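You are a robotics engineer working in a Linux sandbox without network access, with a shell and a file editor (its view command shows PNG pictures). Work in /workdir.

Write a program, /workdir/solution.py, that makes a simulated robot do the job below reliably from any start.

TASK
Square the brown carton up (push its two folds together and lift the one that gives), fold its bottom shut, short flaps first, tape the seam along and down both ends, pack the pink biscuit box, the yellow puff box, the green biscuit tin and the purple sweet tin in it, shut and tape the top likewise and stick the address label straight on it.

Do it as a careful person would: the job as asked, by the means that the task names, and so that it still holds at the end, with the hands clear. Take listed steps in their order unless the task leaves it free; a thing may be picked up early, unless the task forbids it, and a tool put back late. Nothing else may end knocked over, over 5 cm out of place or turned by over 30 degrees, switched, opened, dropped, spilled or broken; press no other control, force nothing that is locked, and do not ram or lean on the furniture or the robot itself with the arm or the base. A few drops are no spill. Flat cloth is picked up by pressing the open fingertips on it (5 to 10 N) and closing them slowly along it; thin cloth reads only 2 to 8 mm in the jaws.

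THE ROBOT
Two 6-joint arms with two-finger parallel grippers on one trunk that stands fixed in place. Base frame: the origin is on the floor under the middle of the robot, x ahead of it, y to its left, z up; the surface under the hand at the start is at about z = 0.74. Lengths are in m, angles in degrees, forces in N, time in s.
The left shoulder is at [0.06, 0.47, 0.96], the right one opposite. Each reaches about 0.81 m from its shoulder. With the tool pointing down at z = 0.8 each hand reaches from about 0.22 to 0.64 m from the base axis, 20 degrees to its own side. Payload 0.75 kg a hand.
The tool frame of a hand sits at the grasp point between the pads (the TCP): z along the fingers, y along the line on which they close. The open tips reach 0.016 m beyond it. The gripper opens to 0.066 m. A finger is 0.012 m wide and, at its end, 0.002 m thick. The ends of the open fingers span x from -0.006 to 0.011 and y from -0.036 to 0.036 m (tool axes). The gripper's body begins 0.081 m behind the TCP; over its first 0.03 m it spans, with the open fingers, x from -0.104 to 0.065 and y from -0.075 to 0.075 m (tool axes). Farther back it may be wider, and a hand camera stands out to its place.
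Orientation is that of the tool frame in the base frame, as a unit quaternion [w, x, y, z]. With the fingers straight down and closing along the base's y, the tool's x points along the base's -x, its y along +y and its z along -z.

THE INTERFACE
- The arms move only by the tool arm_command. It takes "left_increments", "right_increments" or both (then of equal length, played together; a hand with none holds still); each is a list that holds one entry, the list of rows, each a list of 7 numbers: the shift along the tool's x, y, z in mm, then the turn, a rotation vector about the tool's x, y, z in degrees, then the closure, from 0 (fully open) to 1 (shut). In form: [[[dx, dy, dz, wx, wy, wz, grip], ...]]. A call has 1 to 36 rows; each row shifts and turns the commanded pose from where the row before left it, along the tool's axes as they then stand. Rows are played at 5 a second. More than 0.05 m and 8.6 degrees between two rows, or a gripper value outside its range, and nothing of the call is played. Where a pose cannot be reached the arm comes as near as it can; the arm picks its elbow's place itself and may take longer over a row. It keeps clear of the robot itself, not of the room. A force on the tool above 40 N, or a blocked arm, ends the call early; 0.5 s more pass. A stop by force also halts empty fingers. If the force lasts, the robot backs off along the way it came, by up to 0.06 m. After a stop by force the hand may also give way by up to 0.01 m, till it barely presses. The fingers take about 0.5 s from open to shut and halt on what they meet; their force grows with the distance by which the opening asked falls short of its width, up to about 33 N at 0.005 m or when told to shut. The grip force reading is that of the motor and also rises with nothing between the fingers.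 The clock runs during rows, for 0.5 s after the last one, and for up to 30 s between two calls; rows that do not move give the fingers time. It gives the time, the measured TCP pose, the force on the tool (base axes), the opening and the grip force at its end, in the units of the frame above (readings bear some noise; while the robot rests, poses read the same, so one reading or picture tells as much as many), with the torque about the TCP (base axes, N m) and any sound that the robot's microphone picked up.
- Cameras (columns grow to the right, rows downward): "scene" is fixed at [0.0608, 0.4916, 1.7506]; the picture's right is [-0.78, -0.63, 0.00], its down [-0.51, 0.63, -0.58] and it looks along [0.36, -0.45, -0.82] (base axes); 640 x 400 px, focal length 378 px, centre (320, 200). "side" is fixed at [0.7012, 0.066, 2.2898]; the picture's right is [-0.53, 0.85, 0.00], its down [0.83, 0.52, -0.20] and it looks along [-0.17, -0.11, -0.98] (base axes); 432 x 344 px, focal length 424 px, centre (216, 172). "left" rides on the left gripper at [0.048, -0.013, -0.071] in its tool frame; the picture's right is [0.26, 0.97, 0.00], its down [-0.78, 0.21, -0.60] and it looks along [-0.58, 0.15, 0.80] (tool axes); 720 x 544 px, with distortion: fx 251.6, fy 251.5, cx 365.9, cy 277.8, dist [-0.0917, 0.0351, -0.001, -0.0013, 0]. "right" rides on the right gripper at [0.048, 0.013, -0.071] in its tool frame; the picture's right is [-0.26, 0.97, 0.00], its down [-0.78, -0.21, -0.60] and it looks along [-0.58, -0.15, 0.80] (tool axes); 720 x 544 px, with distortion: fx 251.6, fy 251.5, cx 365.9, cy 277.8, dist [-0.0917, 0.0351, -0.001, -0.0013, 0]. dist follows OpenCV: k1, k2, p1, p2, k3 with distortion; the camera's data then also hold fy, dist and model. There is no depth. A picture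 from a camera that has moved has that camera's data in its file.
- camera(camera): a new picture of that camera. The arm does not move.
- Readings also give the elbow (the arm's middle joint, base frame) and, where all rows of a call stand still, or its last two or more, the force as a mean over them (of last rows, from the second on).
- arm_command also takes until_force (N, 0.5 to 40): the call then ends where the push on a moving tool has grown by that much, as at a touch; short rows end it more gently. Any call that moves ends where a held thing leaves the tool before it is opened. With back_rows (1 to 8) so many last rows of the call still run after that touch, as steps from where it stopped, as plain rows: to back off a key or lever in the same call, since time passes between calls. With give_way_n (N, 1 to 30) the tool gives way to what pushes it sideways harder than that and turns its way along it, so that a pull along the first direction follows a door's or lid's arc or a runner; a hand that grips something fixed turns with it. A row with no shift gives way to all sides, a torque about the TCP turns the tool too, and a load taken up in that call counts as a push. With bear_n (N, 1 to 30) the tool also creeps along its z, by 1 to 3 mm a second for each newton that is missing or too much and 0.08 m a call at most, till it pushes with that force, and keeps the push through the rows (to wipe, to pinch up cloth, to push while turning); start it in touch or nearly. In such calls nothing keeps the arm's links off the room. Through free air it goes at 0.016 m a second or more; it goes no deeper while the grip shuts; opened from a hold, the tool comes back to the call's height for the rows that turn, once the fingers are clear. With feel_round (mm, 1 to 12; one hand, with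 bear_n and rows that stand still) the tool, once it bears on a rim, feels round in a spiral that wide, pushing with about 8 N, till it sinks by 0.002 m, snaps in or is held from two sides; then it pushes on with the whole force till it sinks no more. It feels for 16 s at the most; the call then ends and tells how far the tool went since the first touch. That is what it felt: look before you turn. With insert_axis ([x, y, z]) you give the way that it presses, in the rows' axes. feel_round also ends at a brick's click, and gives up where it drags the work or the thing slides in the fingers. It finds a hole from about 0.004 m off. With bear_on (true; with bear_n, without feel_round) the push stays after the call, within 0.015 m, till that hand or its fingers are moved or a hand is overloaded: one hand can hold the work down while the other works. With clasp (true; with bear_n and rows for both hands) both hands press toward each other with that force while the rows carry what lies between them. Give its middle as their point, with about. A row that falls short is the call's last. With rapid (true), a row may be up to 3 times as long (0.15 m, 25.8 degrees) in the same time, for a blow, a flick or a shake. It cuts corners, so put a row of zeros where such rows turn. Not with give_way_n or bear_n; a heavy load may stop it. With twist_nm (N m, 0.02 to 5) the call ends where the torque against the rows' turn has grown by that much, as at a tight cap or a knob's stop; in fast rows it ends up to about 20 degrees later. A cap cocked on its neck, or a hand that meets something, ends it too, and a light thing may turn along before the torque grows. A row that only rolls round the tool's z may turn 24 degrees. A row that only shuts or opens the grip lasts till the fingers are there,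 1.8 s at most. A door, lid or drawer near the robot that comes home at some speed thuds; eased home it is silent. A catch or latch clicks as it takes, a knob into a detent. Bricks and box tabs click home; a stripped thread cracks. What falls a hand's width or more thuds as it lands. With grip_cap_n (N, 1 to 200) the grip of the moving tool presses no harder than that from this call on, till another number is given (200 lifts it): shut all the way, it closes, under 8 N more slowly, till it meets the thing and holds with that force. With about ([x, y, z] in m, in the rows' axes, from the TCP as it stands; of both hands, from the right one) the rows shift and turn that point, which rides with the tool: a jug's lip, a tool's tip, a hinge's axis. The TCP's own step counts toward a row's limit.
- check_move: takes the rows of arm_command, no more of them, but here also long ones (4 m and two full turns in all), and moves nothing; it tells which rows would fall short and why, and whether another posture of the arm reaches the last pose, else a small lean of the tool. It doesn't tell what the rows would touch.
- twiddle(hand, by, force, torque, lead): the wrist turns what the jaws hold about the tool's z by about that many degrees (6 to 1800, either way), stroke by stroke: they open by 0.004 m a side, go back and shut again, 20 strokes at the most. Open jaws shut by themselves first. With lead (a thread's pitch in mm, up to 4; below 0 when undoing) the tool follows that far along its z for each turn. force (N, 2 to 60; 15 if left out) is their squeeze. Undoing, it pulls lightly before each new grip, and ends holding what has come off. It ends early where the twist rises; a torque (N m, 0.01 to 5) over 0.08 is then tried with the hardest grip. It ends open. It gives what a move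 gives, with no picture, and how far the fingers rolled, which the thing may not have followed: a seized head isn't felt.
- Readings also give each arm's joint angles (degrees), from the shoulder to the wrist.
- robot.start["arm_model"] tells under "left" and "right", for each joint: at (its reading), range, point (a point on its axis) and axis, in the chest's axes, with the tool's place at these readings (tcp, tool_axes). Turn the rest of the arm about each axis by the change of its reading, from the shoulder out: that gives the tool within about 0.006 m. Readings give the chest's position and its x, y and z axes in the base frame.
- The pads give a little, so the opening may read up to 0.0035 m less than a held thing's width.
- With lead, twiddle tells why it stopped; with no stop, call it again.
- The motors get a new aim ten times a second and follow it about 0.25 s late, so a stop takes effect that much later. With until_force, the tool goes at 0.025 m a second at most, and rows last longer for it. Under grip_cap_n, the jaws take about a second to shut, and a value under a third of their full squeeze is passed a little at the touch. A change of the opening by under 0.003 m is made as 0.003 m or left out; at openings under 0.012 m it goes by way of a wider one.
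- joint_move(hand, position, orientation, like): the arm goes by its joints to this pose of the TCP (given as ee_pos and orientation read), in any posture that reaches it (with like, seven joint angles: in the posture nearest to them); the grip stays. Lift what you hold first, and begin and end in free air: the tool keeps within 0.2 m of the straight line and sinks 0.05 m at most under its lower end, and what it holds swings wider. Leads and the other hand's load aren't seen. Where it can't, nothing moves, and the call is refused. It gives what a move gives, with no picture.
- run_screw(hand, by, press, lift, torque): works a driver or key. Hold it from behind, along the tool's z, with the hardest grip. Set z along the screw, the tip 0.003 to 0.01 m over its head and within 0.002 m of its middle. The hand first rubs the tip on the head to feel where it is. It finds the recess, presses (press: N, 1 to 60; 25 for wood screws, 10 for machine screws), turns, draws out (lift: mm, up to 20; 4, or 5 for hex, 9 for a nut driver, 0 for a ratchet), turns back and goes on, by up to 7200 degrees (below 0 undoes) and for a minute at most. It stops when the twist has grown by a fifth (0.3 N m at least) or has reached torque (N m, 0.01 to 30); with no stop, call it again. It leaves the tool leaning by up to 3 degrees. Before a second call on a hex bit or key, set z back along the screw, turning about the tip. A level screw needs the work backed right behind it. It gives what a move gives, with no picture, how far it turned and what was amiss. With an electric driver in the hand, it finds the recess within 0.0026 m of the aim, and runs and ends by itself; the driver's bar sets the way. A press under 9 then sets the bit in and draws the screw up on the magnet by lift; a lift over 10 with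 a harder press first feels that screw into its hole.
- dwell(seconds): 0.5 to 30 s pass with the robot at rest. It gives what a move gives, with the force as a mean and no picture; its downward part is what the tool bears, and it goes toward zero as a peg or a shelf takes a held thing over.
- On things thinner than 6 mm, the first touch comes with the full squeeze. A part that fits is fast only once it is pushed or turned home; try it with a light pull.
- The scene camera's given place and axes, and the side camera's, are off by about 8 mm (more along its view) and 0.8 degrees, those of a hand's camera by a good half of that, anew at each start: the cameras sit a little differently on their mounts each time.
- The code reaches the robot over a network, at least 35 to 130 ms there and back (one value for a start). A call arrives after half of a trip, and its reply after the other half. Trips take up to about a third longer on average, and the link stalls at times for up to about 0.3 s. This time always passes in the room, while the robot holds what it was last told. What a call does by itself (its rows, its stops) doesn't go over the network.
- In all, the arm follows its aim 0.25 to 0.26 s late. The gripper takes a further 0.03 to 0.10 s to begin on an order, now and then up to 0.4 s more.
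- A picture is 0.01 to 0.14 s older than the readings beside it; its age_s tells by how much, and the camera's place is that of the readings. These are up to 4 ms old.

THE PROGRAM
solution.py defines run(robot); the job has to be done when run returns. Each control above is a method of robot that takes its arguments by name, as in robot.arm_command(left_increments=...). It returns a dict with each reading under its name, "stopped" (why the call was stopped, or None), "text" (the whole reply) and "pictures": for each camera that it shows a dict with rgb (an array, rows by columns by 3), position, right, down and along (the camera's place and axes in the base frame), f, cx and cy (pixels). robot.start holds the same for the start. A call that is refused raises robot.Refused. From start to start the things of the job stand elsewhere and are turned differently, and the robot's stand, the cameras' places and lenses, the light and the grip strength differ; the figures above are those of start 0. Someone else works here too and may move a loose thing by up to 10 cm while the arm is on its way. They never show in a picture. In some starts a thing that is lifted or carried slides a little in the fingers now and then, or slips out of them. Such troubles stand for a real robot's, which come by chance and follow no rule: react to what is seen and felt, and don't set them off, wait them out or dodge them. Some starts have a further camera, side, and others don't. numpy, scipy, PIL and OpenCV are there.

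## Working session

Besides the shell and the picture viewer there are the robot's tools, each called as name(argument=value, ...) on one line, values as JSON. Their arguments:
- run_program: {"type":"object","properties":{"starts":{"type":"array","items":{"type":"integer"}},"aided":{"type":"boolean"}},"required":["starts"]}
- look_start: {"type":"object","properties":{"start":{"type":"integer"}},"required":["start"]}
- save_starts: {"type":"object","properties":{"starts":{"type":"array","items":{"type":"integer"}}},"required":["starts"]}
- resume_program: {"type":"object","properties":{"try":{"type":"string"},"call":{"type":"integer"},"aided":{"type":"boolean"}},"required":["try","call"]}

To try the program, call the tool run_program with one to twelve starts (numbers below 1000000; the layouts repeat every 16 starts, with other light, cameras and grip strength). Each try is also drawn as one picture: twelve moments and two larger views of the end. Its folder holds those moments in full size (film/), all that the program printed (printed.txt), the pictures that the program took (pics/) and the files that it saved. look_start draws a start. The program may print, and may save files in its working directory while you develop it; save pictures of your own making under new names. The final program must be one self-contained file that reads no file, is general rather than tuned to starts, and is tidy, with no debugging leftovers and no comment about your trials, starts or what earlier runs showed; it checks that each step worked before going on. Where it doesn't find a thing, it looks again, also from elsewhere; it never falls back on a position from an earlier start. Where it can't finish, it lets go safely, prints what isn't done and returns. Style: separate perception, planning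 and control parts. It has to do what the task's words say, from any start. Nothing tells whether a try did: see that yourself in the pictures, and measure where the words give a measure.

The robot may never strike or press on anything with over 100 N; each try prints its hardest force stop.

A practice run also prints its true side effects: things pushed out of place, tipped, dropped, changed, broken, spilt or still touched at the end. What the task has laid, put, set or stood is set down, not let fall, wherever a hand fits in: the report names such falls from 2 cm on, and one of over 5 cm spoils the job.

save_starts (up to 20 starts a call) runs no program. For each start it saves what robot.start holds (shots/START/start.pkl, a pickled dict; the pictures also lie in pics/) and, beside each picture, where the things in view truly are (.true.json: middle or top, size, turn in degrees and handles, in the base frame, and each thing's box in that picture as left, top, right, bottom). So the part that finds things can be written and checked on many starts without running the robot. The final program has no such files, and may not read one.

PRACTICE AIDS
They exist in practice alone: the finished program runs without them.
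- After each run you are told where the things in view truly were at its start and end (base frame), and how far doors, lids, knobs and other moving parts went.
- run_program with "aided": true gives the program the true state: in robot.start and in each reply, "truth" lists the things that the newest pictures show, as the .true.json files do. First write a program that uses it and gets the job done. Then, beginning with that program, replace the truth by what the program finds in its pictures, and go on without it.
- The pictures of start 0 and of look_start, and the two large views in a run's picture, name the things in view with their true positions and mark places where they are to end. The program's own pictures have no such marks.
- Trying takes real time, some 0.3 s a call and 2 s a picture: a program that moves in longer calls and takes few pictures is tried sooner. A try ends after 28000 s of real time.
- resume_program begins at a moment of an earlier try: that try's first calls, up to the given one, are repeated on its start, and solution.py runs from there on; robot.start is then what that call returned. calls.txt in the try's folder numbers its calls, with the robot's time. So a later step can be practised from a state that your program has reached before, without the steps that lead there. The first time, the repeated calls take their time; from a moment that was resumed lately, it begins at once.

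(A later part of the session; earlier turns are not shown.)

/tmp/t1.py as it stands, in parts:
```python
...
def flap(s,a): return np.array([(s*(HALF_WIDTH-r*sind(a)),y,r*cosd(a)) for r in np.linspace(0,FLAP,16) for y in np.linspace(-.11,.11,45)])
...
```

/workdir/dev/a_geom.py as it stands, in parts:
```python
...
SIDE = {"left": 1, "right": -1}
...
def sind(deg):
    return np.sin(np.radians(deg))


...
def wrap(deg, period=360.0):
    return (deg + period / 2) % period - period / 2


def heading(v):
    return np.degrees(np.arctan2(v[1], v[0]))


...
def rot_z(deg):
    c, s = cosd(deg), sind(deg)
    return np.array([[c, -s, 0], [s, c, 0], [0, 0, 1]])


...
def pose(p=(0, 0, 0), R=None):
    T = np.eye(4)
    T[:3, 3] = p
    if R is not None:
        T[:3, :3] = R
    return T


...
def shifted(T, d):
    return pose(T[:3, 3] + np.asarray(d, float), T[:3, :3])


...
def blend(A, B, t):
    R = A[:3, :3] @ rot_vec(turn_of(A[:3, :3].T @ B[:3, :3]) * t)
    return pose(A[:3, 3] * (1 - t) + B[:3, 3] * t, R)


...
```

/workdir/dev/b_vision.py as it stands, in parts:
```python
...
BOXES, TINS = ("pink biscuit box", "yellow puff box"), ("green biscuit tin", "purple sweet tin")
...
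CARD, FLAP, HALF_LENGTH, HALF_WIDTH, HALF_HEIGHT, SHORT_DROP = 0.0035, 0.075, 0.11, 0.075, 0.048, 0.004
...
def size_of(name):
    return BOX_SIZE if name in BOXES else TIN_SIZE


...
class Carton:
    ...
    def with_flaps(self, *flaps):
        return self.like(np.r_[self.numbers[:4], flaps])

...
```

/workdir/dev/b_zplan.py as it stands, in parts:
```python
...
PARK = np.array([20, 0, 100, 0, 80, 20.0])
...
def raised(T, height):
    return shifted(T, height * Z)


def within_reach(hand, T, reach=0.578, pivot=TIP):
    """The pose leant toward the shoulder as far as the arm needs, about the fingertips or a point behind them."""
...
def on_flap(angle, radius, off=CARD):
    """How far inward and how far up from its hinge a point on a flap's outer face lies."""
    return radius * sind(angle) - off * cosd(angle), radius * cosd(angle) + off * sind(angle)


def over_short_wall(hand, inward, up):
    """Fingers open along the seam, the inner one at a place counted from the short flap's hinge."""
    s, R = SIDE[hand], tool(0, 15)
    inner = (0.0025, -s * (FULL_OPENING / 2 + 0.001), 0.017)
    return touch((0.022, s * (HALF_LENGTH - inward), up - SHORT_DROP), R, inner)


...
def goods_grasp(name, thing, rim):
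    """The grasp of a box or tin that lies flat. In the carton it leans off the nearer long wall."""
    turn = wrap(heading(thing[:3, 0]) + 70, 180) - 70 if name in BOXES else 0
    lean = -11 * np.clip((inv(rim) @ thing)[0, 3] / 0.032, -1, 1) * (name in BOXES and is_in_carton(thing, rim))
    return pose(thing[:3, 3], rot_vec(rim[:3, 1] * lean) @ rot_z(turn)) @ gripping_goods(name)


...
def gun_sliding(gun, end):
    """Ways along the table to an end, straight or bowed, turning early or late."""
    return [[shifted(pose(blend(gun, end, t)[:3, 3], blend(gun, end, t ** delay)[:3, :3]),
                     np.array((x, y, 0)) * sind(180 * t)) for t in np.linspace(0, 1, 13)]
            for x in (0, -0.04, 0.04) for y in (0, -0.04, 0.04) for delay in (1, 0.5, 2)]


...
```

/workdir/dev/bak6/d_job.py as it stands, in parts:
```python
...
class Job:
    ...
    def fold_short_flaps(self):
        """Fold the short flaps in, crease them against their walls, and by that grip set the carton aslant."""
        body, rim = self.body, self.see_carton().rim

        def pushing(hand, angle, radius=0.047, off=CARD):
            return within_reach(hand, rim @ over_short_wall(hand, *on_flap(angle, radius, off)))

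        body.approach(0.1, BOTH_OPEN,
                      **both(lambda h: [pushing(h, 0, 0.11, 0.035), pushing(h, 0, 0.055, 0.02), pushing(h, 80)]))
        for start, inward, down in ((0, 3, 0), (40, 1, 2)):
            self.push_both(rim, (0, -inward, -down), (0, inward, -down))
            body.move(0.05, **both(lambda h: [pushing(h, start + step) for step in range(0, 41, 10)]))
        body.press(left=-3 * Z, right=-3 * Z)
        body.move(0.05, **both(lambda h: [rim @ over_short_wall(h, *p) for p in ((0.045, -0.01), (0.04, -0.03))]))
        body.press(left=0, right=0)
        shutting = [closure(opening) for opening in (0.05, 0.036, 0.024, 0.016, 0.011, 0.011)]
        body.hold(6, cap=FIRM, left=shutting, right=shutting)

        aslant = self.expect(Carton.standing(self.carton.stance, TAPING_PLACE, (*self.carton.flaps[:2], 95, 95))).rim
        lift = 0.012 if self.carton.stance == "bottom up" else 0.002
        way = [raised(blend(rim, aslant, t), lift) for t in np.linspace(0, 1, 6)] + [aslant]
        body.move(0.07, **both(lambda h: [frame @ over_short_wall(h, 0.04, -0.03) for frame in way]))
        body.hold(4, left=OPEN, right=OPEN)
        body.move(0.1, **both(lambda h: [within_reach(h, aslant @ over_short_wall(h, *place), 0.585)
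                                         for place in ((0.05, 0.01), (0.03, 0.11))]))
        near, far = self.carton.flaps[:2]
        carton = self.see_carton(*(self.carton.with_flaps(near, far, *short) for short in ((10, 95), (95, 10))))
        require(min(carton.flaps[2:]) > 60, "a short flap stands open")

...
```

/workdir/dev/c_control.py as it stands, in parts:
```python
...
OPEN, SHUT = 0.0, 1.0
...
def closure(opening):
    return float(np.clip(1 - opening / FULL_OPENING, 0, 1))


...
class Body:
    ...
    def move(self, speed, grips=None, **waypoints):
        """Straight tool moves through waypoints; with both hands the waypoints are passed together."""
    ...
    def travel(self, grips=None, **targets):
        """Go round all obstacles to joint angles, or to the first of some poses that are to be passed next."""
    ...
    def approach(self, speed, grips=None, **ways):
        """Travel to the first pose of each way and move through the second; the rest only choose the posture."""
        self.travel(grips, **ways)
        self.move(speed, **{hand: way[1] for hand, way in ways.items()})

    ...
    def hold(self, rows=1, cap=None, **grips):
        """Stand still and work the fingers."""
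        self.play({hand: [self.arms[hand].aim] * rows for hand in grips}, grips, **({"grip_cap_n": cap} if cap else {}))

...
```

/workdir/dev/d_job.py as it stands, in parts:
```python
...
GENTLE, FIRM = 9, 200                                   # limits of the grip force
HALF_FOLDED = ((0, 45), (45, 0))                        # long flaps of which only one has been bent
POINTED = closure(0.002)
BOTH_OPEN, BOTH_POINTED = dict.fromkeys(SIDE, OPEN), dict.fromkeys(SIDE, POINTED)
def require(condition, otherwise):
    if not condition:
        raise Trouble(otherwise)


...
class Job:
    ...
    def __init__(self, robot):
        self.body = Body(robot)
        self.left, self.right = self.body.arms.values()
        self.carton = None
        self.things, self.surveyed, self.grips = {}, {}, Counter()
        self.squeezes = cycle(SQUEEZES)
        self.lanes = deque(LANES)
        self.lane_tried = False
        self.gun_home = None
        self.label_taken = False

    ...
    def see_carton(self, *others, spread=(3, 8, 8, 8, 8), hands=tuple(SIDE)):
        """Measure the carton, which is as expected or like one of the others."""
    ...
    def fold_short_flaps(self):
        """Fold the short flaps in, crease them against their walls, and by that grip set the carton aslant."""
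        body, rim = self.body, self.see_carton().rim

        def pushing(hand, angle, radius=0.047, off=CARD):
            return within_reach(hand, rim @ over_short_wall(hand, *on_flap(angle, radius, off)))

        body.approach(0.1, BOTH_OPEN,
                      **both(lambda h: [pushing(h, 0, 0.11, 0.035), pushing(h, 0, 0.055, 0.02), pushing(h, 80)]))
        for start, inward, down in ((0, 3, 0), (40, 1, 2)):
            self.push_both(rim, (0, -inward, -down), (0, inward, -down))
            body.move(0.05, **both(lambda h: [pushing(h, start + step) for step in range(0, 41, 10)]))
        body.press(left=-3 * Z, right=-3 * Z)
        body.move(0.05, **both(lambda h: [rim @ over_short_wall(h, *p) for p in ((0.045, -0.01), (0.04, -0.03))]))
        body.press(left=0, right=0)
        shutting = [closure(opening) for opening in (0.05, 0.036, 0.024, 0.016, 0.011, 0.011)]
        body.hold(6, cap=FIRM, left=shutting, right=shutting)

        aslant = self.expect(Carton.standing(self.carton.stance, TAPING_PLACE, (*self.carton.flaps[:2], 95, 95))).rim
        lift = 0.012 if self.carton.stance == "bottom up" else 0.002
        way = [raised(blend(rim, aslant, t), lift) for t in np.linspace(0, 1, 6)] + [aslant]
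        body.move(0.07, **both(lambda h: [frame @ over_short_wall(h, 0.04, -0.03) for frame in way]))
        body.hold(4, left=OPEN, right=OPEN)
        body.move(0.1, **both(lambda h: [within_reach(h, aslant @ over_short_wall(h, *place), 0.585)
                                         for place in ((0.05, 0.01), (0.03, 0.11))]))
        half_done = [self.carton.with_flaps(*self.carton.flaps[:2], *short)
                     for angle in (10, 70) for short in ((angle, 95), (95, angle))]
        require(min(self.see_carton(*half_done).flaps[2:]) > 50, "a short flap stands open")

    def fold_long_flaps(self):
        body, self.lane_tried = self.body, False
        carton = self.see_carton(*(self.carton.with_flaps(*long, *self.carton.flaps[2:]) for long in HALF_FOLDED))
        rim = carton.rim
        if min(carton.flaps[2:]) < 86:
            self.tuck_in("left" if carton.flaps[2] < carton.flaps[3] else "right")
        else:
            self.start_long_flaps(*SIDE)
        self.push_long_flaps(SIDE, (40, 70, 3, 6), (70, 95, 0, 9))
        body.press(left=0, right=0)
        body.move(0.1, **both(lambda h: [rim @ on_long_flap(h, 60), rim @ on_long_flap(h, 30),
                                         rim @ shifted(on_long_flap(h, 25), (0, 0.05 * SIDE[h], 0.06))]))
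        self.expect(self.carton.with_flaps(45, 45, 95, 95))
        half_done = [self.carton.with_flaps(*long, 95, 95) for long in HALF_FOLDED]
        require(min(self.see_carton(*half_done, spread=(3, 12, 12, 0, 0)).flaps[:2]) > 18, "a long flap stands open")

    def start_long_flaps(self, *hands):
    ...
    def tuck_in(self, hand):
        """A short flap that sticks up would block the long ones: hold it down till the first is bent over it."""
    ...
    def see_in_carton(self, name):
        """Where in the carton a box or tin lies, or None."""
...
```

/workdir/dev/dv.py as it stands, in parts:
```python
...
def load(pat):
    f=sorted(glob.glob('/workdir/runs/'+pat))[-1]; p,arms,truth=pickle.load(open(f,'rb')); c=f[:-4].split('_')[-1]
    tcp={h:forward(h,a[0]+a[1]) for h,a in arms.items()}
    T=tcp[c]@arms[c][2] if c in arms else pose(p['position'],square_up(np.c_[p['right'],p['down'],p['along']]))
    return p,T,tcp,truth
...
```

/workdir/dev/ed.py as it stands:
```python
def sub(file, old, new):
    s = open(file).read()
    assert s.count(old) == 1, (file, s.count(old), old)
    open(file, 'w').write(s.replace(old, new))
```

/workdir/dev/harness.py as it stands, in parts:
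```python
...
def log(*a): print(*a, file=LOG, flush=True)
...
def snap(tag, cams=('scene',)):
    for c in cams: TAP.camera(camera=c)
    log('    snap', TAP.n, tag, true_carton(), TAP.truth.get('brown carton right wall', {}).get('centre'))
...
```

```bash
cd /workdir/dev; cat > /tmp/t2.py <<'E'
import pickle,glob,numpy as np
rows=[]
for d in sorted(glob.glob('/workdir/runs/1[0-5]*/rec.pkl')):
    try: rec,_=pickle.load(open(d,'rb'))
    except Exception as e: continue
    for k,(n,t,w,r,H) in enumerate(rec):
        if w and w[0]=='fold_short_flaps' and len(H)==2 and k>0 and rec[k-1][2] and rec[k-1][2][0]=='fold_short_flaps' and len(rec[k-1][4])==2 and min(x['width'] for x in rec[k-1][4].values())>0.05 and min(x['width'] for x in H.values())<0.045:
            rows.append((d.split('/')[3],n,*[round(H[h]['width']*1000,1) for h in ('left','right')],*[round((H[h]['pose']-H[h]['goal'])[2,3]*1000) for h in ('left','right')],r[0] and r[0][:60]))
A=np.array([r[2:6] for r in rows]); print(len(A)); print(np.percentile(A,[0,5,50,95,100],axis=0))
for r in rows:
    if max(r[2:4])>13.5 or max(r[4:6])>6 or r[6]: print(r)
E
python3 /tmp/t2.py; grep -n -B12 -A6 'a short flap stands open' /workdir/runs/148_start325/log.txt | cut -c1-250; sed -n 1,12p /workdir/runs/150_start335/pics/596_left.json | head -c 600
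```

```text
132
[[ 6.7    8.3   -2.    -1.   ]
 [10.165  9.     0.     0.   ]
 [13.95  13.95   0.     0.   ]
 [23.4   23.49   0.     0.   ]
 [36.6   24.6    0.     0.   ]]
('105_start12', 203, 16.5, 16.6, 0, 0, 'stopped in row 4 (left hand): the held thing left the tool; ')
('105_start12', 437, 14.7, 8.3, 0, 0, 'stopped in row 6 (right hand): the held thing left the tool;')
('105_start13', 200, 12.7, 14.4, 0, 0, 'stopped in row 6 (left hand): the held thing left the tool; ')
('105_start13', 432, 11.6, 14.4, 0, 0, 'stopped in row 6 (right hand): the held thing left the tool;')
('105_start14', 204, 14.8, 13.4, 0, 0, 'stopped in row 6 (left hand): the held thing left the tool; ')
('105_start14', 441, 23.2, 23.8, 0, 0, 'stopped in row 3 (left hand): the held thing left the tool; ')
('105_start15', 202, 15.4, 14.8, 0, 0, 'stopped in row 4 (left hand): the held thing left the tool; ')
('105_start15', 437, 15.0, 16.2, 0, 0, 'stopped in row 4 (left hand): the held thing left the tool; ')
('105_start24', 207, 11.8, 12.1, 0, 0, 'stopped in row 6 (left hand): the held thing left the tool; ')
('105_start24', 438, 14.9, 14.3, 0, 0, 'stopped in row 6 (left hand): the held thing left the tool; ')
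('105_start25', 200, 15.0, 9.2, 0, 0, 'stopped in row 6 (left hand): the held thing left the tool; ')
('105_start25', 431, 14.7, 12.1, 0, 0, 'stopped in row 6 (left hand): the held thing left the tool; ')
('106_start103', 201, 12.9, 9.0, 0, 0, 'stopped in row 6 (left hand): the held thing left the tool; ')
('106_start103', 422, 14.0, 14.8, 0, 0, 'stopped in row 5 (left hand): the held thing left the tool; ')
('106_start104', 209, 15.0, 14.3, 0, 0, 'stopped in row 6 (left hand): the held thing left the tool; ')
('106_start104', 430, 14.3, 15.0, 0, 0, 'stopped in row 5 (left hand): the held thing left the tool; ')
('106_start105', 216, 13.2, 9.0, 0, 0, 'stopped in row 6 (left hand): the held thing left the tool; ')
('106_start105', 441, 14.8, 14.8, 0, 0, 'stopped in row 6 (left hand): the held thing left the tool; ')
('106_start106', 200, 13.8, 12.3, 0, 0, 'stopped in row 6 (right hand): the held thing left the tool;')
('106_start106', 423, 14.3, 11.1, 0, 0, 'stopped in row 6 (left hand): the held thing left the tool; ')
('106_start107', 203, 6.7, 9.6, 0, 0, 'stopped in row 6 (left hand): the held thing left the tool; ')
('106_start107', 424, 14.1, 14.4, 0, 0, 'stopped in row 6 (left hand): the held thing left the tool; ')
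('106_start111', 200, 13.2, 14.8, 0, 0, 'stopped in row 6 (left hand): the held thing left the tool; ')
('106_start111', 421, 15.0, 14.2, 0, 0, 'stopped in row 6 (right hand): the held thing left the tool;')
('106_start96', 423, 13.8, 11.5, 0, 0, 'stopped in row 6 (left hand): the held thing left the tool; ')
('106_start97', 229, 12.6, 13.0, 0, 0, 'stopped in row 6 (left hand): the held thing left the tool; ')
('106_start97', 454, 15.1, 15.8, 0, 0, 'stopped in row 4 (left hand): the held thing left the tool; ')
('106_start98', 199, 11.8, 8.9, 0, 0, 'stopped in row 5 (right hand): the held thing left the tool;')
('106_start98', 424, 10.0, 12.2, 0, 0, 'stopped in row 6 (left hand): the held thing left the tool; ')
('107_start103', 204, 14.4, 9.0, 0, 0, 'stopped in row 6 (left hand): the held thing left the tool; ')
('107_start103', 428, 11.7, 12.1, 0, 0, 'stopped in row 5 (left hand): the held thing left the tool; ')
('107_start103', 458, 12.1, 12.5, 0, 0, 'stopped in row 6 (left hand): the held thing left the tool; ')
('107_start114', 205, 14.7, 14.6, 0, 0, 'stopped in row 5 (right hand): the held thing left the tool;')
('107_start114', 433, 13.5, 14.6, 0, 0, 'stopped in row 6 (left hand): the held thing left the tool; ')
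('107_start115', 204, 10.9, 12.6, 0, 0, 'stopped in row 6 (right hand): the held thing left the tool;')
('107_start115', 427, 16.3, 8.8, 0, 0, 'stopped in row 4 (right hand): the held thing left the tool;')
('107_start120', 209, 12.9, 11.8, 0, 0, 'stopped in row 6 (left hand): the held thing left the tool; ')
('107_start120', 432, 14.1, 13.3, 0, 0, 'stopped in row 6 (left hand): the held thing left the tool; ')
('107_start121', 202, 12.2, 11.2, 0, 0, 'stopped in row 6 (left hand): the held thing left the tool; ')
('107_start15', 204, 14.8, 14.6, 0, 0, 'stopped in row 6 (left hand): the held thing left the tool; ')
('107_start15', 429, 15.4, 14.8, 0, 0, 'stopped in row 4 (right hand): the held thing left the tool;')
('107_start96', 203, 11.2, 12.5, 0, 0, 'stopped in row 6 (left hand): the held thing left the tool; ')
('107_start96', 425, 14.4, 14.4, 0, 0, 'stopped in row 6 (left hand): the held thing left the tool; ')
('108_start117', 240, 14.0, 10.4, 0, 0, 'stopped in row 5 (right hand): the held thing left the tool;')
('108_start117', 468, 23.9, 23.4, 0, 0, 'stopped in row 3 (right hand): the held thing left the tool;')
('108_start121', 202, 15.7, 15.7, 0, 0, 'stopped in row 4 (left hand): the held thing left the tool; ')
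('108_start121', 429, 12.2, 11.5, 0, 0, 'stopped in row 6 (left hand): the held thing left the tool; ')
('108_start122', 191, 14.0, 14.4, 0, 0, 'stopped in row 6 (left hand): the held thing left the tool; ')
('108_start122', 414, 13.3, 14.4, 0, 0, 'stopped in row 6 (right hand): the held thing left the tool;')
('108_start123', 205, 10.5, 13.0, 0, 0, 'stopped in row 6 (left hand): the held thing left the tool; ')
('108_start123', 426, 10.9, 14.6, 0, 0, 'stopped in row 6 (right hand): the held thing left the tool;')
('108_start123', 455, 16.1, 15.2, 0, 0, 'stopped in row 4 (right hand): the held thing left the tool;')
('108_start124', 206, 14.2, 14.8, 0, 0, 'stopped in row 6 (left hand): the held thing left the tool; ')
('108_start124', 429, 14.2, 15.1, 0, 0, 'stopped in row 5 (left hand): the held thing left the tool; ')
('108_start124', 460, 12.5, 11.6, 0, 0, 'stopped in row 6 (left hand): the held thing left the tool; ')
('108_start124', 489, 12.8, 14.2, 0, 0, 'stopped in row 6 (left hand): the held thing left the tool; ')
('108_start125', 203, 15.2, 15.2, 0, 0, 'stopped in row 4 (left hand): the held thing left the tool; ')
('108_start125', 458, 23.9, 23.6, 0, 0, 'stopped in row 3 (right hand): the held thing left the tool;')
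('108_start126', 203, 14.7, 14.5, 0, 0, 'stopped in row 4 (left hand): the held thing left the tool; ')
('108_start126', 428, 11.0, 12.1, 0, 0, 'stopped in row 6 (left hand): the held thing left the tool; ')
('108_start15', 206, 14.8, 15.2, 0, 0, 'stopped in row 4 (right hand): the held thing left the tool;')
('108_start15', 428, 11.6, 13.2, 0, 0, 'stopped in row 5 (right hand): the held thing left the tool;')
('111_start128', 202, 13.0, 10.3, 0, 0, 'stopped in row 6 (left hand): the held thing left the tool; ')
('111_start128', 404, 14.3, 12.2, 0, 0, 'stopped in row 6 (left hand): the held thing left the tool; ')
('111_start129', 222, 6.9, 8.6, 0, 0, 'stopped in row 6 (left hand): the held thing left the tool; ')
('111_start129', 446, 15.5, 14.9, 0, 0, 'stopped in row 4 (right hand): the held thing left the tool;')
('111_start130', 187, 13.0, 14.5, 0, 0, 'stopped in row 6 (left hand): the held thing left the tool; ')
('111_start130', 389, 15.5, 15.9, 0, 0, 'stopped in row 4 (left hand): the held thing left the tool; ')
('111_start131', 207, 23.2, 24.1, 0, 0, 'stopped in row 3 (right hand): the held thing left the tool;')
('111_start132', 216, 12.0, 12.6, 0, 0, 'stopped in row 6 (right hand): the held thing left the tool;')
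('111_start132', 418, 12.0, 12.5, 0, 0, 'stopped in row 6 (right hand): the held thing left the tool;')
('111_start133', 203, 14.5, 15.0, 0, 0, 'stopped in row 6 (left hand): the held thing left the tool; ')
('111_start133', 405, 17.6, 22.0, 0, 0, 'stopped in row 4 (right hand): the held thing left the tool;')
('111_start135', 209, 12.3, 11.7, 0, 0, 'stopped in row 6 (left hand): the held thing left the tool; ')
('111_start135', 413, 15.9, 15.3, 0, 0, 'stopped in row 4 (right hand): the held thing left the tool;')
('111_start137', 201, 13.0, 9.4, 0, 0, 'stopped in row 6 (left hand): the held thing left the tool; ')
('111_start137', 425, 13.9, 14.9, 0, 0, 'stopped in row 6 (left hand): the held thing left the tool; ')
('111_start140', 206, 9.6, 13.6, 0, 0, 'stopped in row 6 (left hand): the held thing left the tool; ')
('111_start140', 434, 11.6, 14.0, 0, 0, 'stopped in row 6 (left hand): the held thing left the tool; ')
('111_start141', 203, 10.3, 10.0, 0, 0, 'stopped in row 6 (right hand): the held thing left the tool;')
('111_start141', 405, 11.1, 14.5, 0, 0, 'stopped in row 6 (left hand): the held thing left the tool; ')
('123_start208', 204, 15.0, 14.4, 0, 0, 'stopped in row 5 (left hand): the held thing left the tool; ')
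('123_start208', 405, 16.5, 16.5, 0, 0, 'stopped in row 4 (left hand): the held thing left the tool; ')
('123_start209', 207, 12.0, 9.2, 0, 0, 'stopped in row 6 (left hand): the held thing left the tool; ')
('123_start209', 412, 16.1, 15.2, 0, 0, 'stopped in row 4 (right hand): the held thing left the tool;')
('123_start211', 202, 14.7, 15.4, 0, 0, 'stopped in row 4 (right hand): the held thing left the tool;')
('123_start211', 426, 15.0, 16.4, 0, 0, 'stopped in row 4 (left hand): the held thing left the tool; ')
('123_start212', 204, 15.0, 16.2, 0, 0, 'stopped in row 4 (left hand): the held thing left the tool; ')
('123_start212', 405, 16.2, 15.0, 0, 0, 'stopped in row 4 (right hand): the held thing left the tool;')
('123_start213', 232, 16.0, 14.4, 0, 0, 'stopped in row 4 (right hand): the held thing left the tool;')
('123_start213', 437, 23.4, 24.6, 0, 0, 'stopped in row 3 (left hand): the held thing left the tool; ')
('123_start214', 205, 23.4, 23.8, 0, 0, 'stopped in row 3 (left hand): the held thing left the tool; ')
('123_start214', 440, 15.0, 9.1, 0, 0, 'stopped in row 5 (right hand): the held thing left the tool;')
('123_start215', 204, 9.9, 13.9, 0, 0, 'stopped in row 6 (left hand): the held thing left the tool; ')
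('123_start215', 404, 12.8, 11.3, 0, 0, 'stopped in row 6 (left hand): the held thing left the tool; ')
('123_start216', 233, 13.6, 11.5, 0, 0, 'stopped in row 6 (left hand): the held thing left the tool; ')
('123_start216', 434, 15.0, 15.4, 0, 0, 'stopped in row 4 (right hand): the held thing left the tool;')
('123_start220', 205, 14.0, 11.7, 0, 0, 'stopped in row 6 (right hand): the held thing left the tool;')
('123_start220', 413, 10.9, 12.9, 0, 0, 'stopped in row 6 (right hand): the held thing left the tool;')
('127_start217', 202, 14.7, 14.8, 0, 0, 'stopped in row 5 (left hand): the held thing left the tool; ')
('127_start217', 403, 9.5, 11.6, 0, 0, 'stopped in row 5 (left hand): the held thing left the tool; ')
('127_start218', 208, 11.0, 11.9, 0, 0, 'stopped in row 6 (left hand): the held thing left the tool; ')
('127_start218', 430, 11.5, 12.1, 0, 0, 'stopped in row 6 (right hand): the held thing left the tool;')
('127_start219', 212, 15.0, 14.3, 0, 0, 'stopped in row 6 (right hand): the held thing left the tool;')
('127_start219', 412, 13.1, 15.2, 0, 0, 'stopped in row 6 (right hand): the held thing left the tool;')
('127_start221', 202, 9.9, 13.6, 0, 0, 'stopped in row 6 (left hand): the held thing left the tool; ')
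('127_start221', 408, 23.9, 22.9, 0, 0, 'stopped in row 3 (right hand): the held thing left the tool;')
('127_start222', 402, 23.8, 23.8, 0, 0, 'stopped in row 3 (right hand): the held thing left the tool;')
('127_start223', 203, 11.8, 12.4, 0, 0, 'stopped in row 6 (left hand): the held thing left the tool; ')
('127_start223', 404, 13.0, 10.2, 0, 0, 'stopped in row 6 (left hand): the held thing left the tool; ')
('127_start226', 195, 11.7, 12.3, 0, 0, 'stopped in row 5 (left hand): the held thing left the tool; ')
('127_start226', 401, 14.7, 15.9, 0, 0, 'stopped in row 4 (left hand): the held thing left the tool; ')
('127_start227', 209, 11.7, 14.3, 0, 0, 'stopped in row 6 (left hand): the held thing left the tool; ')
('127_start230', 209, 13.0, 9.9, 0, 0, 'stopped in row 5 (right hand): the held thing left the tool;')
('127_start236', 209, 14.9, 14.9, 0, 0, 'stopped in row 6 (left hand): the held thing left the tool; ')
('127_start236', 420, 14.2, 13.2, 0, 0, 'stopped in row 6 (right hand): the held thing left the tool;')
('135_start406', 203, 13.3, 15.0, 0, 0, 'stopped in row 6 (right hand): the held thing left the tool;')
('135_start408', 208, 12.2, 11.9, 0, 0, 'stopped in row 6 (right hand): the held thing left the tool;')
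('148_start322', 188, 24.0, 24.5, 0, 0, 'stopped in row 3 (left hand): the held thing left the tool; ')
('148_start325', 201, 14.1, 14.8, 0, 0, 'stopped in row 6 (left hand): the held thing left the tool; ')
('148_start325', 483, 13.7, 13.3, 0, 0, 'stopped in row 6 (right hand): the held thing left the tool;')
('148_start325', 512, 14.4, 14.8, 0, 0, 'stopped in row 6 (right hand): the held thing left the tool;')
('148_start327', 206, 12.1, 11.3, 0, 0, 'stopped in row 5 (left hand): the held thing left the tool; ')
('148_start327', 451, 12.4, 12.2, 0, 0, 'stopped in row 6 (left hand): the held thing left the tool; ')
('148_start328', 210, 12.2, 12.3, 0, 0, 'stopped in row 6 (left hand): the held thing left the tool; ')
('148_start328', 582, 13.1, 13.3, 0, 0, 'stopped in row 6 (left hand): the held thing left the tool; ')
('151_start226', 401, 36.6, 12.0, 0, 0, 'stopped in row 6 (right hand): the held thing left the tool;')
123-  > see_goods green biscuit tin call 438 t=679
124-    thing 441 green biscuit tin (array([0.353, 0.243, 0.785]), 0, [0, 1]) true [0.351, 0.248, 0.766] yaw -76.0 tilt 0
125-== 13 pack the purple sweet tin
126-  > pack purple sweet tin call 452 t=702
127-    carton [456, 457] ('upright', [0.376, -0.033], [18, -3, -34, -33, 0, 3]) (242, 6, 100) 0.1s | mid [ 0.376 -0.028  0.79 ] yaw 18.0 tilt 90 bbf~90 btf=-34 bw=93 fbf~90 ftf=-32 lbf=90 ltf=-0 lw=87 rbf=90 rtf=0 rw=87 
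128-  > see_goods purple sweet tin call 458 t=711
129-    thing 461 purple sweet tin (array([0.478, 0.253, 0.785]), 0, [0, 1]) true [0.474, 0.258, 0.766] yaw -80.0 tilt 0
130-== 14 fold the short flaps of the top
131-  > fold_short_flaps  call 472 t=733
132-    carton [476, 477] ('upright', [0.376, -0.033], [18, -3, -34, -32, 0, 2]) (240, 9, 100) 0.1s | mid [ 0.376 -0.028  0.79 ] yaw 18.0 tilt 90 bbf~90 btf=-34 bw=93 fbf~90 ftf=-32 lbf=90 ltf=-0 lw=87 rbf=90 rtf=0 rw=87 
133-      ! 483 751.3 stopped in row 6 (right hand): the held thing left the tool; the commanded pose is now the measured one
134-    carton [492, 493] ('upright', [0.408, -0.039], [50, -2, -33, -32, 25, 97]) (292, 3, 100) 0.5s | mid [ 0.408 -0.034  0.79 ] yaw 50.0 tilt 90 bbf=90 btf=-34 bw=93 fbf~90 ftf=-32 lbf=90 ltf=94 lw=87 rbf~90 rtf=94 rw=87 
135:  TROUBLE 493 a short flap stands open [('fold_short_flaps', 1792), ('require', 1516)]
136-    493  l p [0.324 0.072 1.006] err [ 0.1 -0.7 -1.3] F [2.3, -4.9, 0.8] w 0.0657
137-    493  r p [ 0.325 -0.148  1.007] err [ 0.5  0.5 -0.5] F [3.2, 3.8, 1.3] w 0.0661
138-  > let_go  call 493 t=767
139-  > park  call 501 t=778
140-== 14 fold the short flaps of the top
141-  > fold_short_flaps  call 502 t=780
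{"position": [0.2647, 0.1238, 1.0445], "right": [0.626, 0.7715, -0.1143], "down": [0.375, -0.1693, 0.9114], "along": [0.6839, -0.6133, -0.3953], "f": 251.6, "cx": 365.9, "cy": 277.8, "fy": 251.5, "dist": [-0.0917, 0.0351, -0.001, -0.0013, 0], "model": "radial", "age_s": 0.035}
```

```bash
cd /workdir/dev; cat > /tmp/t2.py <<'E'
import pickle,glob,numpy as np
rows=[]
for d in sorted(glob.glob('/workdir/runs/1[0-5]*/rec.pkl')):
    try: rec,_=pickle.load(open(d,'rb'))
    except Exception as e: continue
    for k,(n,t,w,r,H) in enumerate(rec):
        if w and w[0]=='fold_short_flaps' and len(H)==2 and k>0 and rec[k-1][2] and rec[k-1][2][0]=='fold_short_flaps' and len(rec[k-1][4])==2 and min(x['width'] for x in rec[k-1][4].values())>0.05 and min(x['width'] for x in H.values())<0.045:
            e=k
            while rec[e+1][2]==w: e+=1
            G=rec[k-1][4]; E=rec[e][4]; M=rec[e+1][4]
            for h in G:
                rise=(E[h]['pose']-G[h]['goal'])[2,3]
                rows.append((d.split('/')[3],n,h,round(E[h]['width']*1000,1),round(rise*1000,1),round(M[h]['width']*1000,1),round((M[h]['pose']-M[h]['goal'])[2,3]*1000,1),round(np.degrees(np.arctan2(0.03-rise,E[h]['width']-0.007)))))
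A=np.array([r[3:] for r in rows]); print(len(A)); print(np.percentile(A,[0,1,5,50,95,99,100],axis=0))
for r in sorted(rows,key=lambda r:r[-1])[:6]: print(r)
E
python3 /tmp/t2.py
```

```text
264
[[ 6.7   -3.3    8.3   -3.4   44.   ]
 [ 8.126 -3.1    8.463 -2.637 74.   ]
 [ 9.115 -2.4    9.03  -1.585 75.   ]
 [12.2   -0.5   11.8    0.    80.   ]
 [14.8    1.385 14.4    1.9   86.   ]
 [15.     2.337 15.2    4.281 88.   ]
 [36.6    3.3   36.     8.    91.   ]]
('151_start226', 401, 'left', 36.6, np.float64(1.2), 36.0, np.float64(1.9), 44)
('105_start25', 200, 'left', 15.0, np.float64(1.4), 9.0, np.float64(0.0), 74)
('106_start111', 421, 'left', 15.0, np.float64(1.5), 12.4, np.float64(1.5), 74)
('111_start137', 425, 'right', 14.9, np.float64(2.5), 11.8, np.float64(1.7), 74)
('123_start208', 405, 'left', 15.0, np.float64(1.7), 12.3, np.float64(0.0), 74)
('148_start325', 201, 'right', 14.8, np.float64(2.4), 12.2, np.float64(0.0), 74)
```

```bash
cd /workdir/dev; PYTHONPATH=. python3 - <<'E'
from ed import sub
sub('d_job.py','''        half_done = [self.carton.with_flaps(*self.carton.flaps[:2], *short)
                     for angle in (10, 70) for short in ((angle, 95), (95, angle))]
        require(min(self.see_carton(*half_done).flaps[2:]) > 50, "a short flap stands open")''','''        near, far = self.carton.flaps[:2]
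        carton = self.see_carton(*(self.carton.with_flaps(near, far, *short) for short in ((10, 95), (95, 10))))
        require(min(carton.flaps[2:]) > 60, "a short flap stands open")''')
sub('d_job.py','''            return within_reach(hand, rim @ over_short_wall(hand, *on_flap(angle, radius, off)))

''','''            return within_reach(hand, rim @ over_short_wall(hand, *on_flap(angle, radius, off)))

        def crease(hand):
            """How far below level the inner finger holds its flap."""
            depth = (rim @ over_short_wall(hand, 0.04, 0) - body.arms[hand].pose)[2, 3]
            return np.degrees(np.arctan2(depth, body.arms[hand].width - 2 * CARD))

''')
sub('d_job.py','''        body.hold(6, cap=FIRM, left=shutting, right=shutting)
''','''        body.hold(6, cap=FIRM, left=shutting, right=shutting)
        self.sticking_up = min(SIDE, key=crease) if min(map(crease, SIDE)) < 62 else None
''')
sub('d_job.py','''        carton = self.see_carton(*(self.carton.with_flaps(*long, *self.carton.flaps[2:]) for long in HALF_FOLDED))
        rim = carton.rim
        if min(carton.flaps[2:]) < 86:
            self.tuck_in("left" if carton.flaps[2] < carton.flaps[3] else "right")
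''','''        rim = self.see_long_flaps().rim
        if self.sticking_up:
            self.tuck_in(self.sticking_up)
''')
sub('d_job.py','''        half_done = [self.carton.with_flaps(*long, 95, 95) for long in HALF_FOLDED]
        require(min(self.see_carton(*half_done, spread=(3, 12, 12, 0, 0)).flaps[:2]) > 18, "a long flap stands open")
''','''        require(min(self.see_long_flaps().flaps[:2]) > 18, "a long flap stands open")

    def see_long_flaps(self):
        half_done = [self.carton.with_flaps(*long, 95, 95) for long in ((0, 45), (45, 0))]
        return self.see_carton(*half_done, spread=(3, 12, 12, 0, 0))
''')
sub('d_job.py','''HALF_FOLDED = ((0, 45), (45, 0))                        # long flaps of which only one has been bent
''','')
sub('d_job.py','''        self.lane_tried = False
        self.gun_home''','''        self.lane_tried = False
        self.sticking_up = None         # the end at which the goods kept a short flap from being creased fully
        self.gun_home''')
sub('b_zplan.py','''    """Ways along the table to an end, straight or bowed, turning early or late."""
    return [[shifted(pose(blend(gun, end, t)[:3, 3], blend(gun, end, t ** delay)[:3, :3]),
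                     np.array((x, y, 0)) * sind(180 * t)) for t in np.linspace(0, 1, 13)]
            for x in (0, -0.04, 0.04) for y in (0, -0.04, 0.04) for delay in (1, 0.5, 2)]
''','''    """Ways along the table to an end: straight or bowed, turning early or late, and by half a turn either way."""
    turn = wrap(heading(end[:3, 0]) - heading(gun[:3, 0]))

    def frame(t, bow, delay, detour):
        R = rot_z(detour * t ** delay) @ blend(gun, end, t ** delay)[:3, :3]
        return pose(blend(gun, end, t)[:3, 3] + sind(180 * t) * np.array(bow), R)

    return [[frame(t, (x, y, 0), delay, detour) for t in np.linspace(0, 1, 13)]
            for detour in ((0, -360 * np.sign(turn)) if abs(turn) > 135 else (0,))
            for x in (0, -0.04, 0.04, -0.08) for y in (0, -0.04, 0.04) for delay in (1, 0.5, 2)]
''')
E
cat > e_t152.py <<'E'
RESUME='/workdir/runs/127_start226/state_390.pkl'; SHIFT=0.028
FILM=('tuck_in','start_long_flaps','push_long_flaps')
def move_inside(j, name, to, seen=None):
    body, rim = j.body, j.carton.rim; size=size_of(name)
    thing = j.see_in_carton(name) if seen is None else seen; grasp = goods_grasp(name, thing, rim)
    way = [raised(grasp, 0.012), *to(grasp)]
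    body.approach(0.15, {"left": OPEN}, left=[within_reach("left", raised(grasp, 0.13)), raised(grasp, 0.05), grasp, *way])
    body.move(0.06, left=[raised(grasp, 0.03), grasp]); body.hold(6, cap=GENTLE, left=SHUT); log('width', j.left.width)
    body.move(0.08, left=way); body.hold(3, left=closure(size[1] + 0.007)); body.move(0.1, left=[raised(way[-1],0.03), within_reach('left', raised(way[-1], 0.13))])
def EXPERIMENT(j):
    j.body.travel(right=PARK); d = j.carton.rim[:3, 1] * SHIFT
    move_inside(j, TINS[1], lambda g: [raised(shifted(g, d), 0.012), shifted(g, d)])
    j.fold_short_flaps(); log('sticking', j.sticking_up)
    j.fold_long_flaps(); snap('end')
E
./mk e_t152.py
```

```text
(no output)
```

resume_program(try="127_start226", call=390, aided=true)

```text
start 226: the program ran to its end; ended at 739 s after 79 calls; force stops 0; side effects: none; picture: runs/152_start226/film.png
truly, at the start (base frame, m): brown carton middle [0.45, 0.045, 0.742], turned -90.0 degrees; pink biscuit box middle [0.372, 0.39, 0.766], turned -90.0 degrees; brown carton inside top [0.407, 0.045, 0.818], turned -90.0 degrees; yellow puff box middle [0.468, 0.39, 0.766], turned -90.0 degrees; green biscuit tin middle [0.372, 0.282, 0.766], turned -90.0 degrees; purple sweet tin middle [0.468, 0.282, 0.766], turned -90.0 degrees; address label middle [0.654, -0.345, 0.815], turned -90.0 degrees; brown carton back bottom flap middle [0.363, -0.105, 0.751], turned to 0.0 degrees (shut 90.0, open 0.0); brown carton front bottom flap middle [0.363, 0.045, 0.742], turned to 0.0 degrees (shut 90.0, open 0.0); brown carton right bottom flap middle [0.367, -0.14, 0.744], turned to -0.0 degrees (shut 90.0, open 0.0); brown carton left bottom flap middle [0.367, 0.08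, 0.748], turned to 0.0 degrees (shut 90.0, open 0.0); order board middle [0.42, 0.345, 0.744], turned -90.0 degrees; brown carton back wall middle [0.449, -0.105, 0.751], turned to 178.0 degrees (shut 90.0, open 0.0); brown carton right wall middle [0.449, -0.14, 0.744], turned to 2.0 degrees (shut 90.0, open 0.0); brown carton left wall middle [0.45, 0.08, 0.748], turned to 2.0 degrees (shut 90.0, open 0.0); brown carton back top flap middle [0.536, -0.105, 0.751], turned to 0.0 degrees (shut 90.0, open 0.0)
truly, at the end (base frame, m): brown carton middle [0.486, 0.056, 0.79], turned -32.0 degrees; pink biscuit box middle [0.467, 0.025, 0.765], turned -30.0 degrees; yellow puff box middle [0.429, -0.037, 0.765], turned -31.0 degrees; green biscuit tin middle [0.466, 0.016, 0.802], turned -32.0 degrees; purple sweet tin middle [0.412, -0.021, 0.802], turned -31.0 degrees; address label middle [0.654, -0.345, 0.815], turned -90.0 degrees; brown carton back top flap middle [0.412, -0.074, 0.876], turned to 5.6 degrees (shut 90.0, open 0.0); brown carton left top flap middle [0.381, 0.032, 0.854], turned to 59.3 degrees (shut 90.0, open 0.0); brown carton front top flap middle [0.496, 0.073, 0.87], turned to -32.1 degrees (shut 90.0, open 0.0); brown carton left wall middle [0.353, 0.048, 0.79], turned to 87.5 degrees (shut 90.0, open 0.0); brown carton back wall middle [0.41, -0.078, 0.79], turned to 92.5 degrees (shut 90.0, open 0.0); brown carton right top flap middle [0.51, -0.051, 0.827], turned to 100.4 degrees (shut 90.0, open 0.0); brown carton left bottom flap middle [0.386, 0.03, 0.745], turned to 89.8 degrees (shut 90.0, open 0.0); brown carton back bottom flap middle [0.43, -0.045, 0.742], turned to 90.1 degrees (shut 90.0, open 0.0); brown carton right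 bottom flap middle [0.51, -0.051, 0.745], turned to 89.8 degrees (shut 90.0, open 0.0); blue tape gun middle [0.459, -0.373, 0.769], turned 10.0 degrees
truly, parts that move: brown carton back bottom flap turns from 90 (shut) to 0 (open) degrees: 0 at the start, 0 to 90.4 on the way, 90.1 at the end; brown carton front bottom flap turns from 90 (shut) to 0 (open) degrees: 0 at the start, 0 to 90.4 on the way, 90.1 at the end; brown carton right bottom flap turns from 90 (shut) to 0 (open) degrees: -0 at the start, -0 to 90.1 on the way, 89.8 at the end; brown carton left bottom flap turns from 90 (shut) to 0 (open) degrees: 0 at the start, 0 to 90.1 on the way, 89.8 at the end; brown carton back wall turns from 90 (shut) to 0 (open) degrees: 178 at the start, 92.5 to 178 on the way, 92.5 at the end; brown carton right wall turns from 90 (shut) to 0 (open) degrees: 2 at the start, 2 to 87.5 on the way, 87.5 at the end; brown carton left wall turns from 90 (shut) to 0 (open) degrees: 2 at the start, 2 to 87.5 on the way, 87.5 at the end; brown carton back top flap turns from 90 (shut) to 0 (open) degrees: 0 at the start, -33.1 to 39.3 on the way, 5.6 at the end
EXC
```

```bash
cd /workdir/dev; cut -c1-240 /workdir/runs/152_start226/log.txt | grep -v '^  File\|^    [a-z].*(\|\^\^' | head -50
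```

```text
  > see_in_carton purple sweet tin call 391 t=634
width 0.0543
  > fold_short_flaps  call 401 t=648
      ! 412 673.7 stopped in row 4 (right hand): the held thing left the tool; the commanded pose is now the measured one
      ! 413 674.7 stopped in row 2 (right hand): the held thing left the tool; the commanded pose is now the measured one
      ! 414 677.6 stopped in row 9 (right hand): the held thing left the tool; the commanded pose is now the measured one
      ! 415 678.6 stopped in row 1 (right hand): the held thing left the tool; the commanded pose is now the measured one
      ! 416 679.7 stopped in row 1 (right hand): the held thing left the tool; the commanded pose is now the measured one
      ! 417 680.7 stopped in row 2 (right hand): the held thing left the tool; the commanded pose is now the measured one
sticking left
  > fold_long_flaps  call 427 t=694
  > see_long_flaps  call 427 t=694
  > tuck_in left call 431 t=697
    snap 433 tuck_in mid [ 0.416 -0.056  0.79 ] yaw 47.0 tilt 90 bbf~90 btf=-33 bw=92 fbf=90 ftf=-32 lbf=90 ltf=59 lw=88 rbf~90 rtf=101 rw=88  [0.497, -0.133, 0.79]
    snap 435 tuck_in mid [ 0.416 -0.056  0.79 ] yaw 47.0 tilt 90 bbf~90 btf=-33 bw=92 fbf=90 ftf=-32 lbf=90 ltf=59 lw=88 rbf=90 rtf=101 rw~88  [0.497, -0.133, 0.79]
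    snap 437 tuck_in mid [ 0.416 -0.056  0.79 ] yaw 47.0 tilt 90 bbf~90 btf=-33 bw=92 fbf=90 ftf=-32 lbf=90 ltf=100 lw=88 rbf=90 rtf=100 rw~88  [0.497, -0.133, 0.79]
  > start_long_flaps right call 437 t=703
    snap 439 start_long_flaps mid [ 0.416 -0.056  0.79 ] yaw 47.0 tilt 90 bbf~90 btf=-33 bw=92 fbf=90 ftf=-32 lbf=90 ltf=100 lw=88 rbf=90 rtf=100 rw~88  [0.497, -0.133, 0.79]
    snap 441 start_long_flaps mid [ 0.416 -0.056  0.79 ] yaw 47.0 tilt 90 bbf~90 btf=-33 bw=92 fbf=90 ftf=-32 lbf=90 ltf=100 lw=88 rbf=90 rtf=100 rw~88  [0.497, -0.133, 0.79]
  > push_long_flaps  call 441 t=708
    snap 443 push_long_flaps mid [ 0.416 -0.056  0.79 ] yaw 47.0 tilt 90 bbf~90 btf=9 bw=92 fbf=90 ftf=-32 lbf=90 ltf=100 lw=88 rbf~90 rtf=100 rw=88  [0.497, -0.133, 0.79]
    snap 445 push_long_flaps mid [ 0.416 -0.054  0.79 ] yaw 48.0 tilt 90 bbf~90 btf=39 bw=92 fbf=90 ftf=-32 lbf=90 ltf=100 lw=88 rbf~90 rtf=100 rw=88  [0.499, -0.129, 0.79]
    snap 447 tuck_in mid [ 0.431 -0.033  0.79 ] yaw 52.0 tilt 90 bbf~90 btf=14 bw=92 fbf=90 ftf=-32 lbf=90 ltf=70 lw=88 rbf=90 rtf=100 rw=88  [0.519, -0.102, 0.79]
  > start_long_flaps left call 447 t=714
    snap 449 start_long_flaps mid [ 0.432 -0.032  0.79 ] yaw 52.0 tilt 90 bbf~90 btf=14 bw=92 fbf=90 ftf=-32 lbf=90 ltf=70 lw=88 rbf=90 rtf=100 rw=88  [0.52, -0.102, 0.79]
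    snap 451 start_long_flaps mid [ 0.432 -0.032  0.79 ] yaw 52.0 tilt 90 bbf~90 btf=14 bw=92 fbf=90 ftf=-37 lbf=90 ltf=70 lw=88 rbf=90 rtf=100 rw=88  [0.52, -0.101, 0.79]
  > push_long_flaps  call 451 t=721
    snap 453 push_long_flaps mid [ 0.432 -0.032  0.79 ] yaw 52.0 tilt 90 bbf~90 btf=14 bw=92 fbf=90 ftf=-32 lbf=90 ltf=70 lw=88 rbf=90 rtf=100 rw=88  [0.52, -0.101, 0.79]
    snap 455 push_long_flaps mid [ 0.432 -0.032  0.79 ] yaw 52.0 tilt 90 bbf~90 btf=14 bw=92 fbf=90 ftf=-32 lbf=90 ltf=70 lw=88 rbf=90 rtf=100 rw=88  [0.52, -0.101, 0.79]
  > push_long_flaps  call 455 t=724
    snap 457 push_long_flaps mid [ 0.447 -0.018  0.79 ] yaw 59.0 tilt 90 bbf~90 btf=9 bw=92 fbf=90 ftf=-32 lbf=90 ltf=59 lw=88 rbf=90 rtf=100 rw=88  [0.542, -0.076, 0.79]
    snap 459 push_long_flaps mid [ 0.448 -0.011  0.79 ] yaw 58.0 tilt 90 bbf~90 btf=10 bw=92 fbf=90 ftf=-32 lbf=90 ltf=68 lw=88 rbf=90 rtf=100 rw=88  [0.543, -0.07, 0.79]
  > see_long_flaps  call 460 t=729
  TROUBLE 469 a long flap stands open [('fold_long_flaps', 1819), ('require', 1522)]
    469  l p [0.313 0.004 1.071] err [ 1.8  1.1 -0.1] F [-3.5, 7.2, -1.3] w 0.066
    469  r p [ 0.313 -0.124  1.067] err [ 1.7 -2.3 -3.3] F [-1.7, -6.7, -4.1] w 0.066
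Traceback (most recent call last):
<run_path>.Trouble: a long flap stands open

end 469 738.5 mid [ 0.448 -0.011  0.79 ] yaw 58.0 tilt 90 bbf=90 btf=6 bw=92 fbf~90 ftf=-32 lbf=90 ltf=59 lw=88 rbf=90 rtf=100 rw=88 
```

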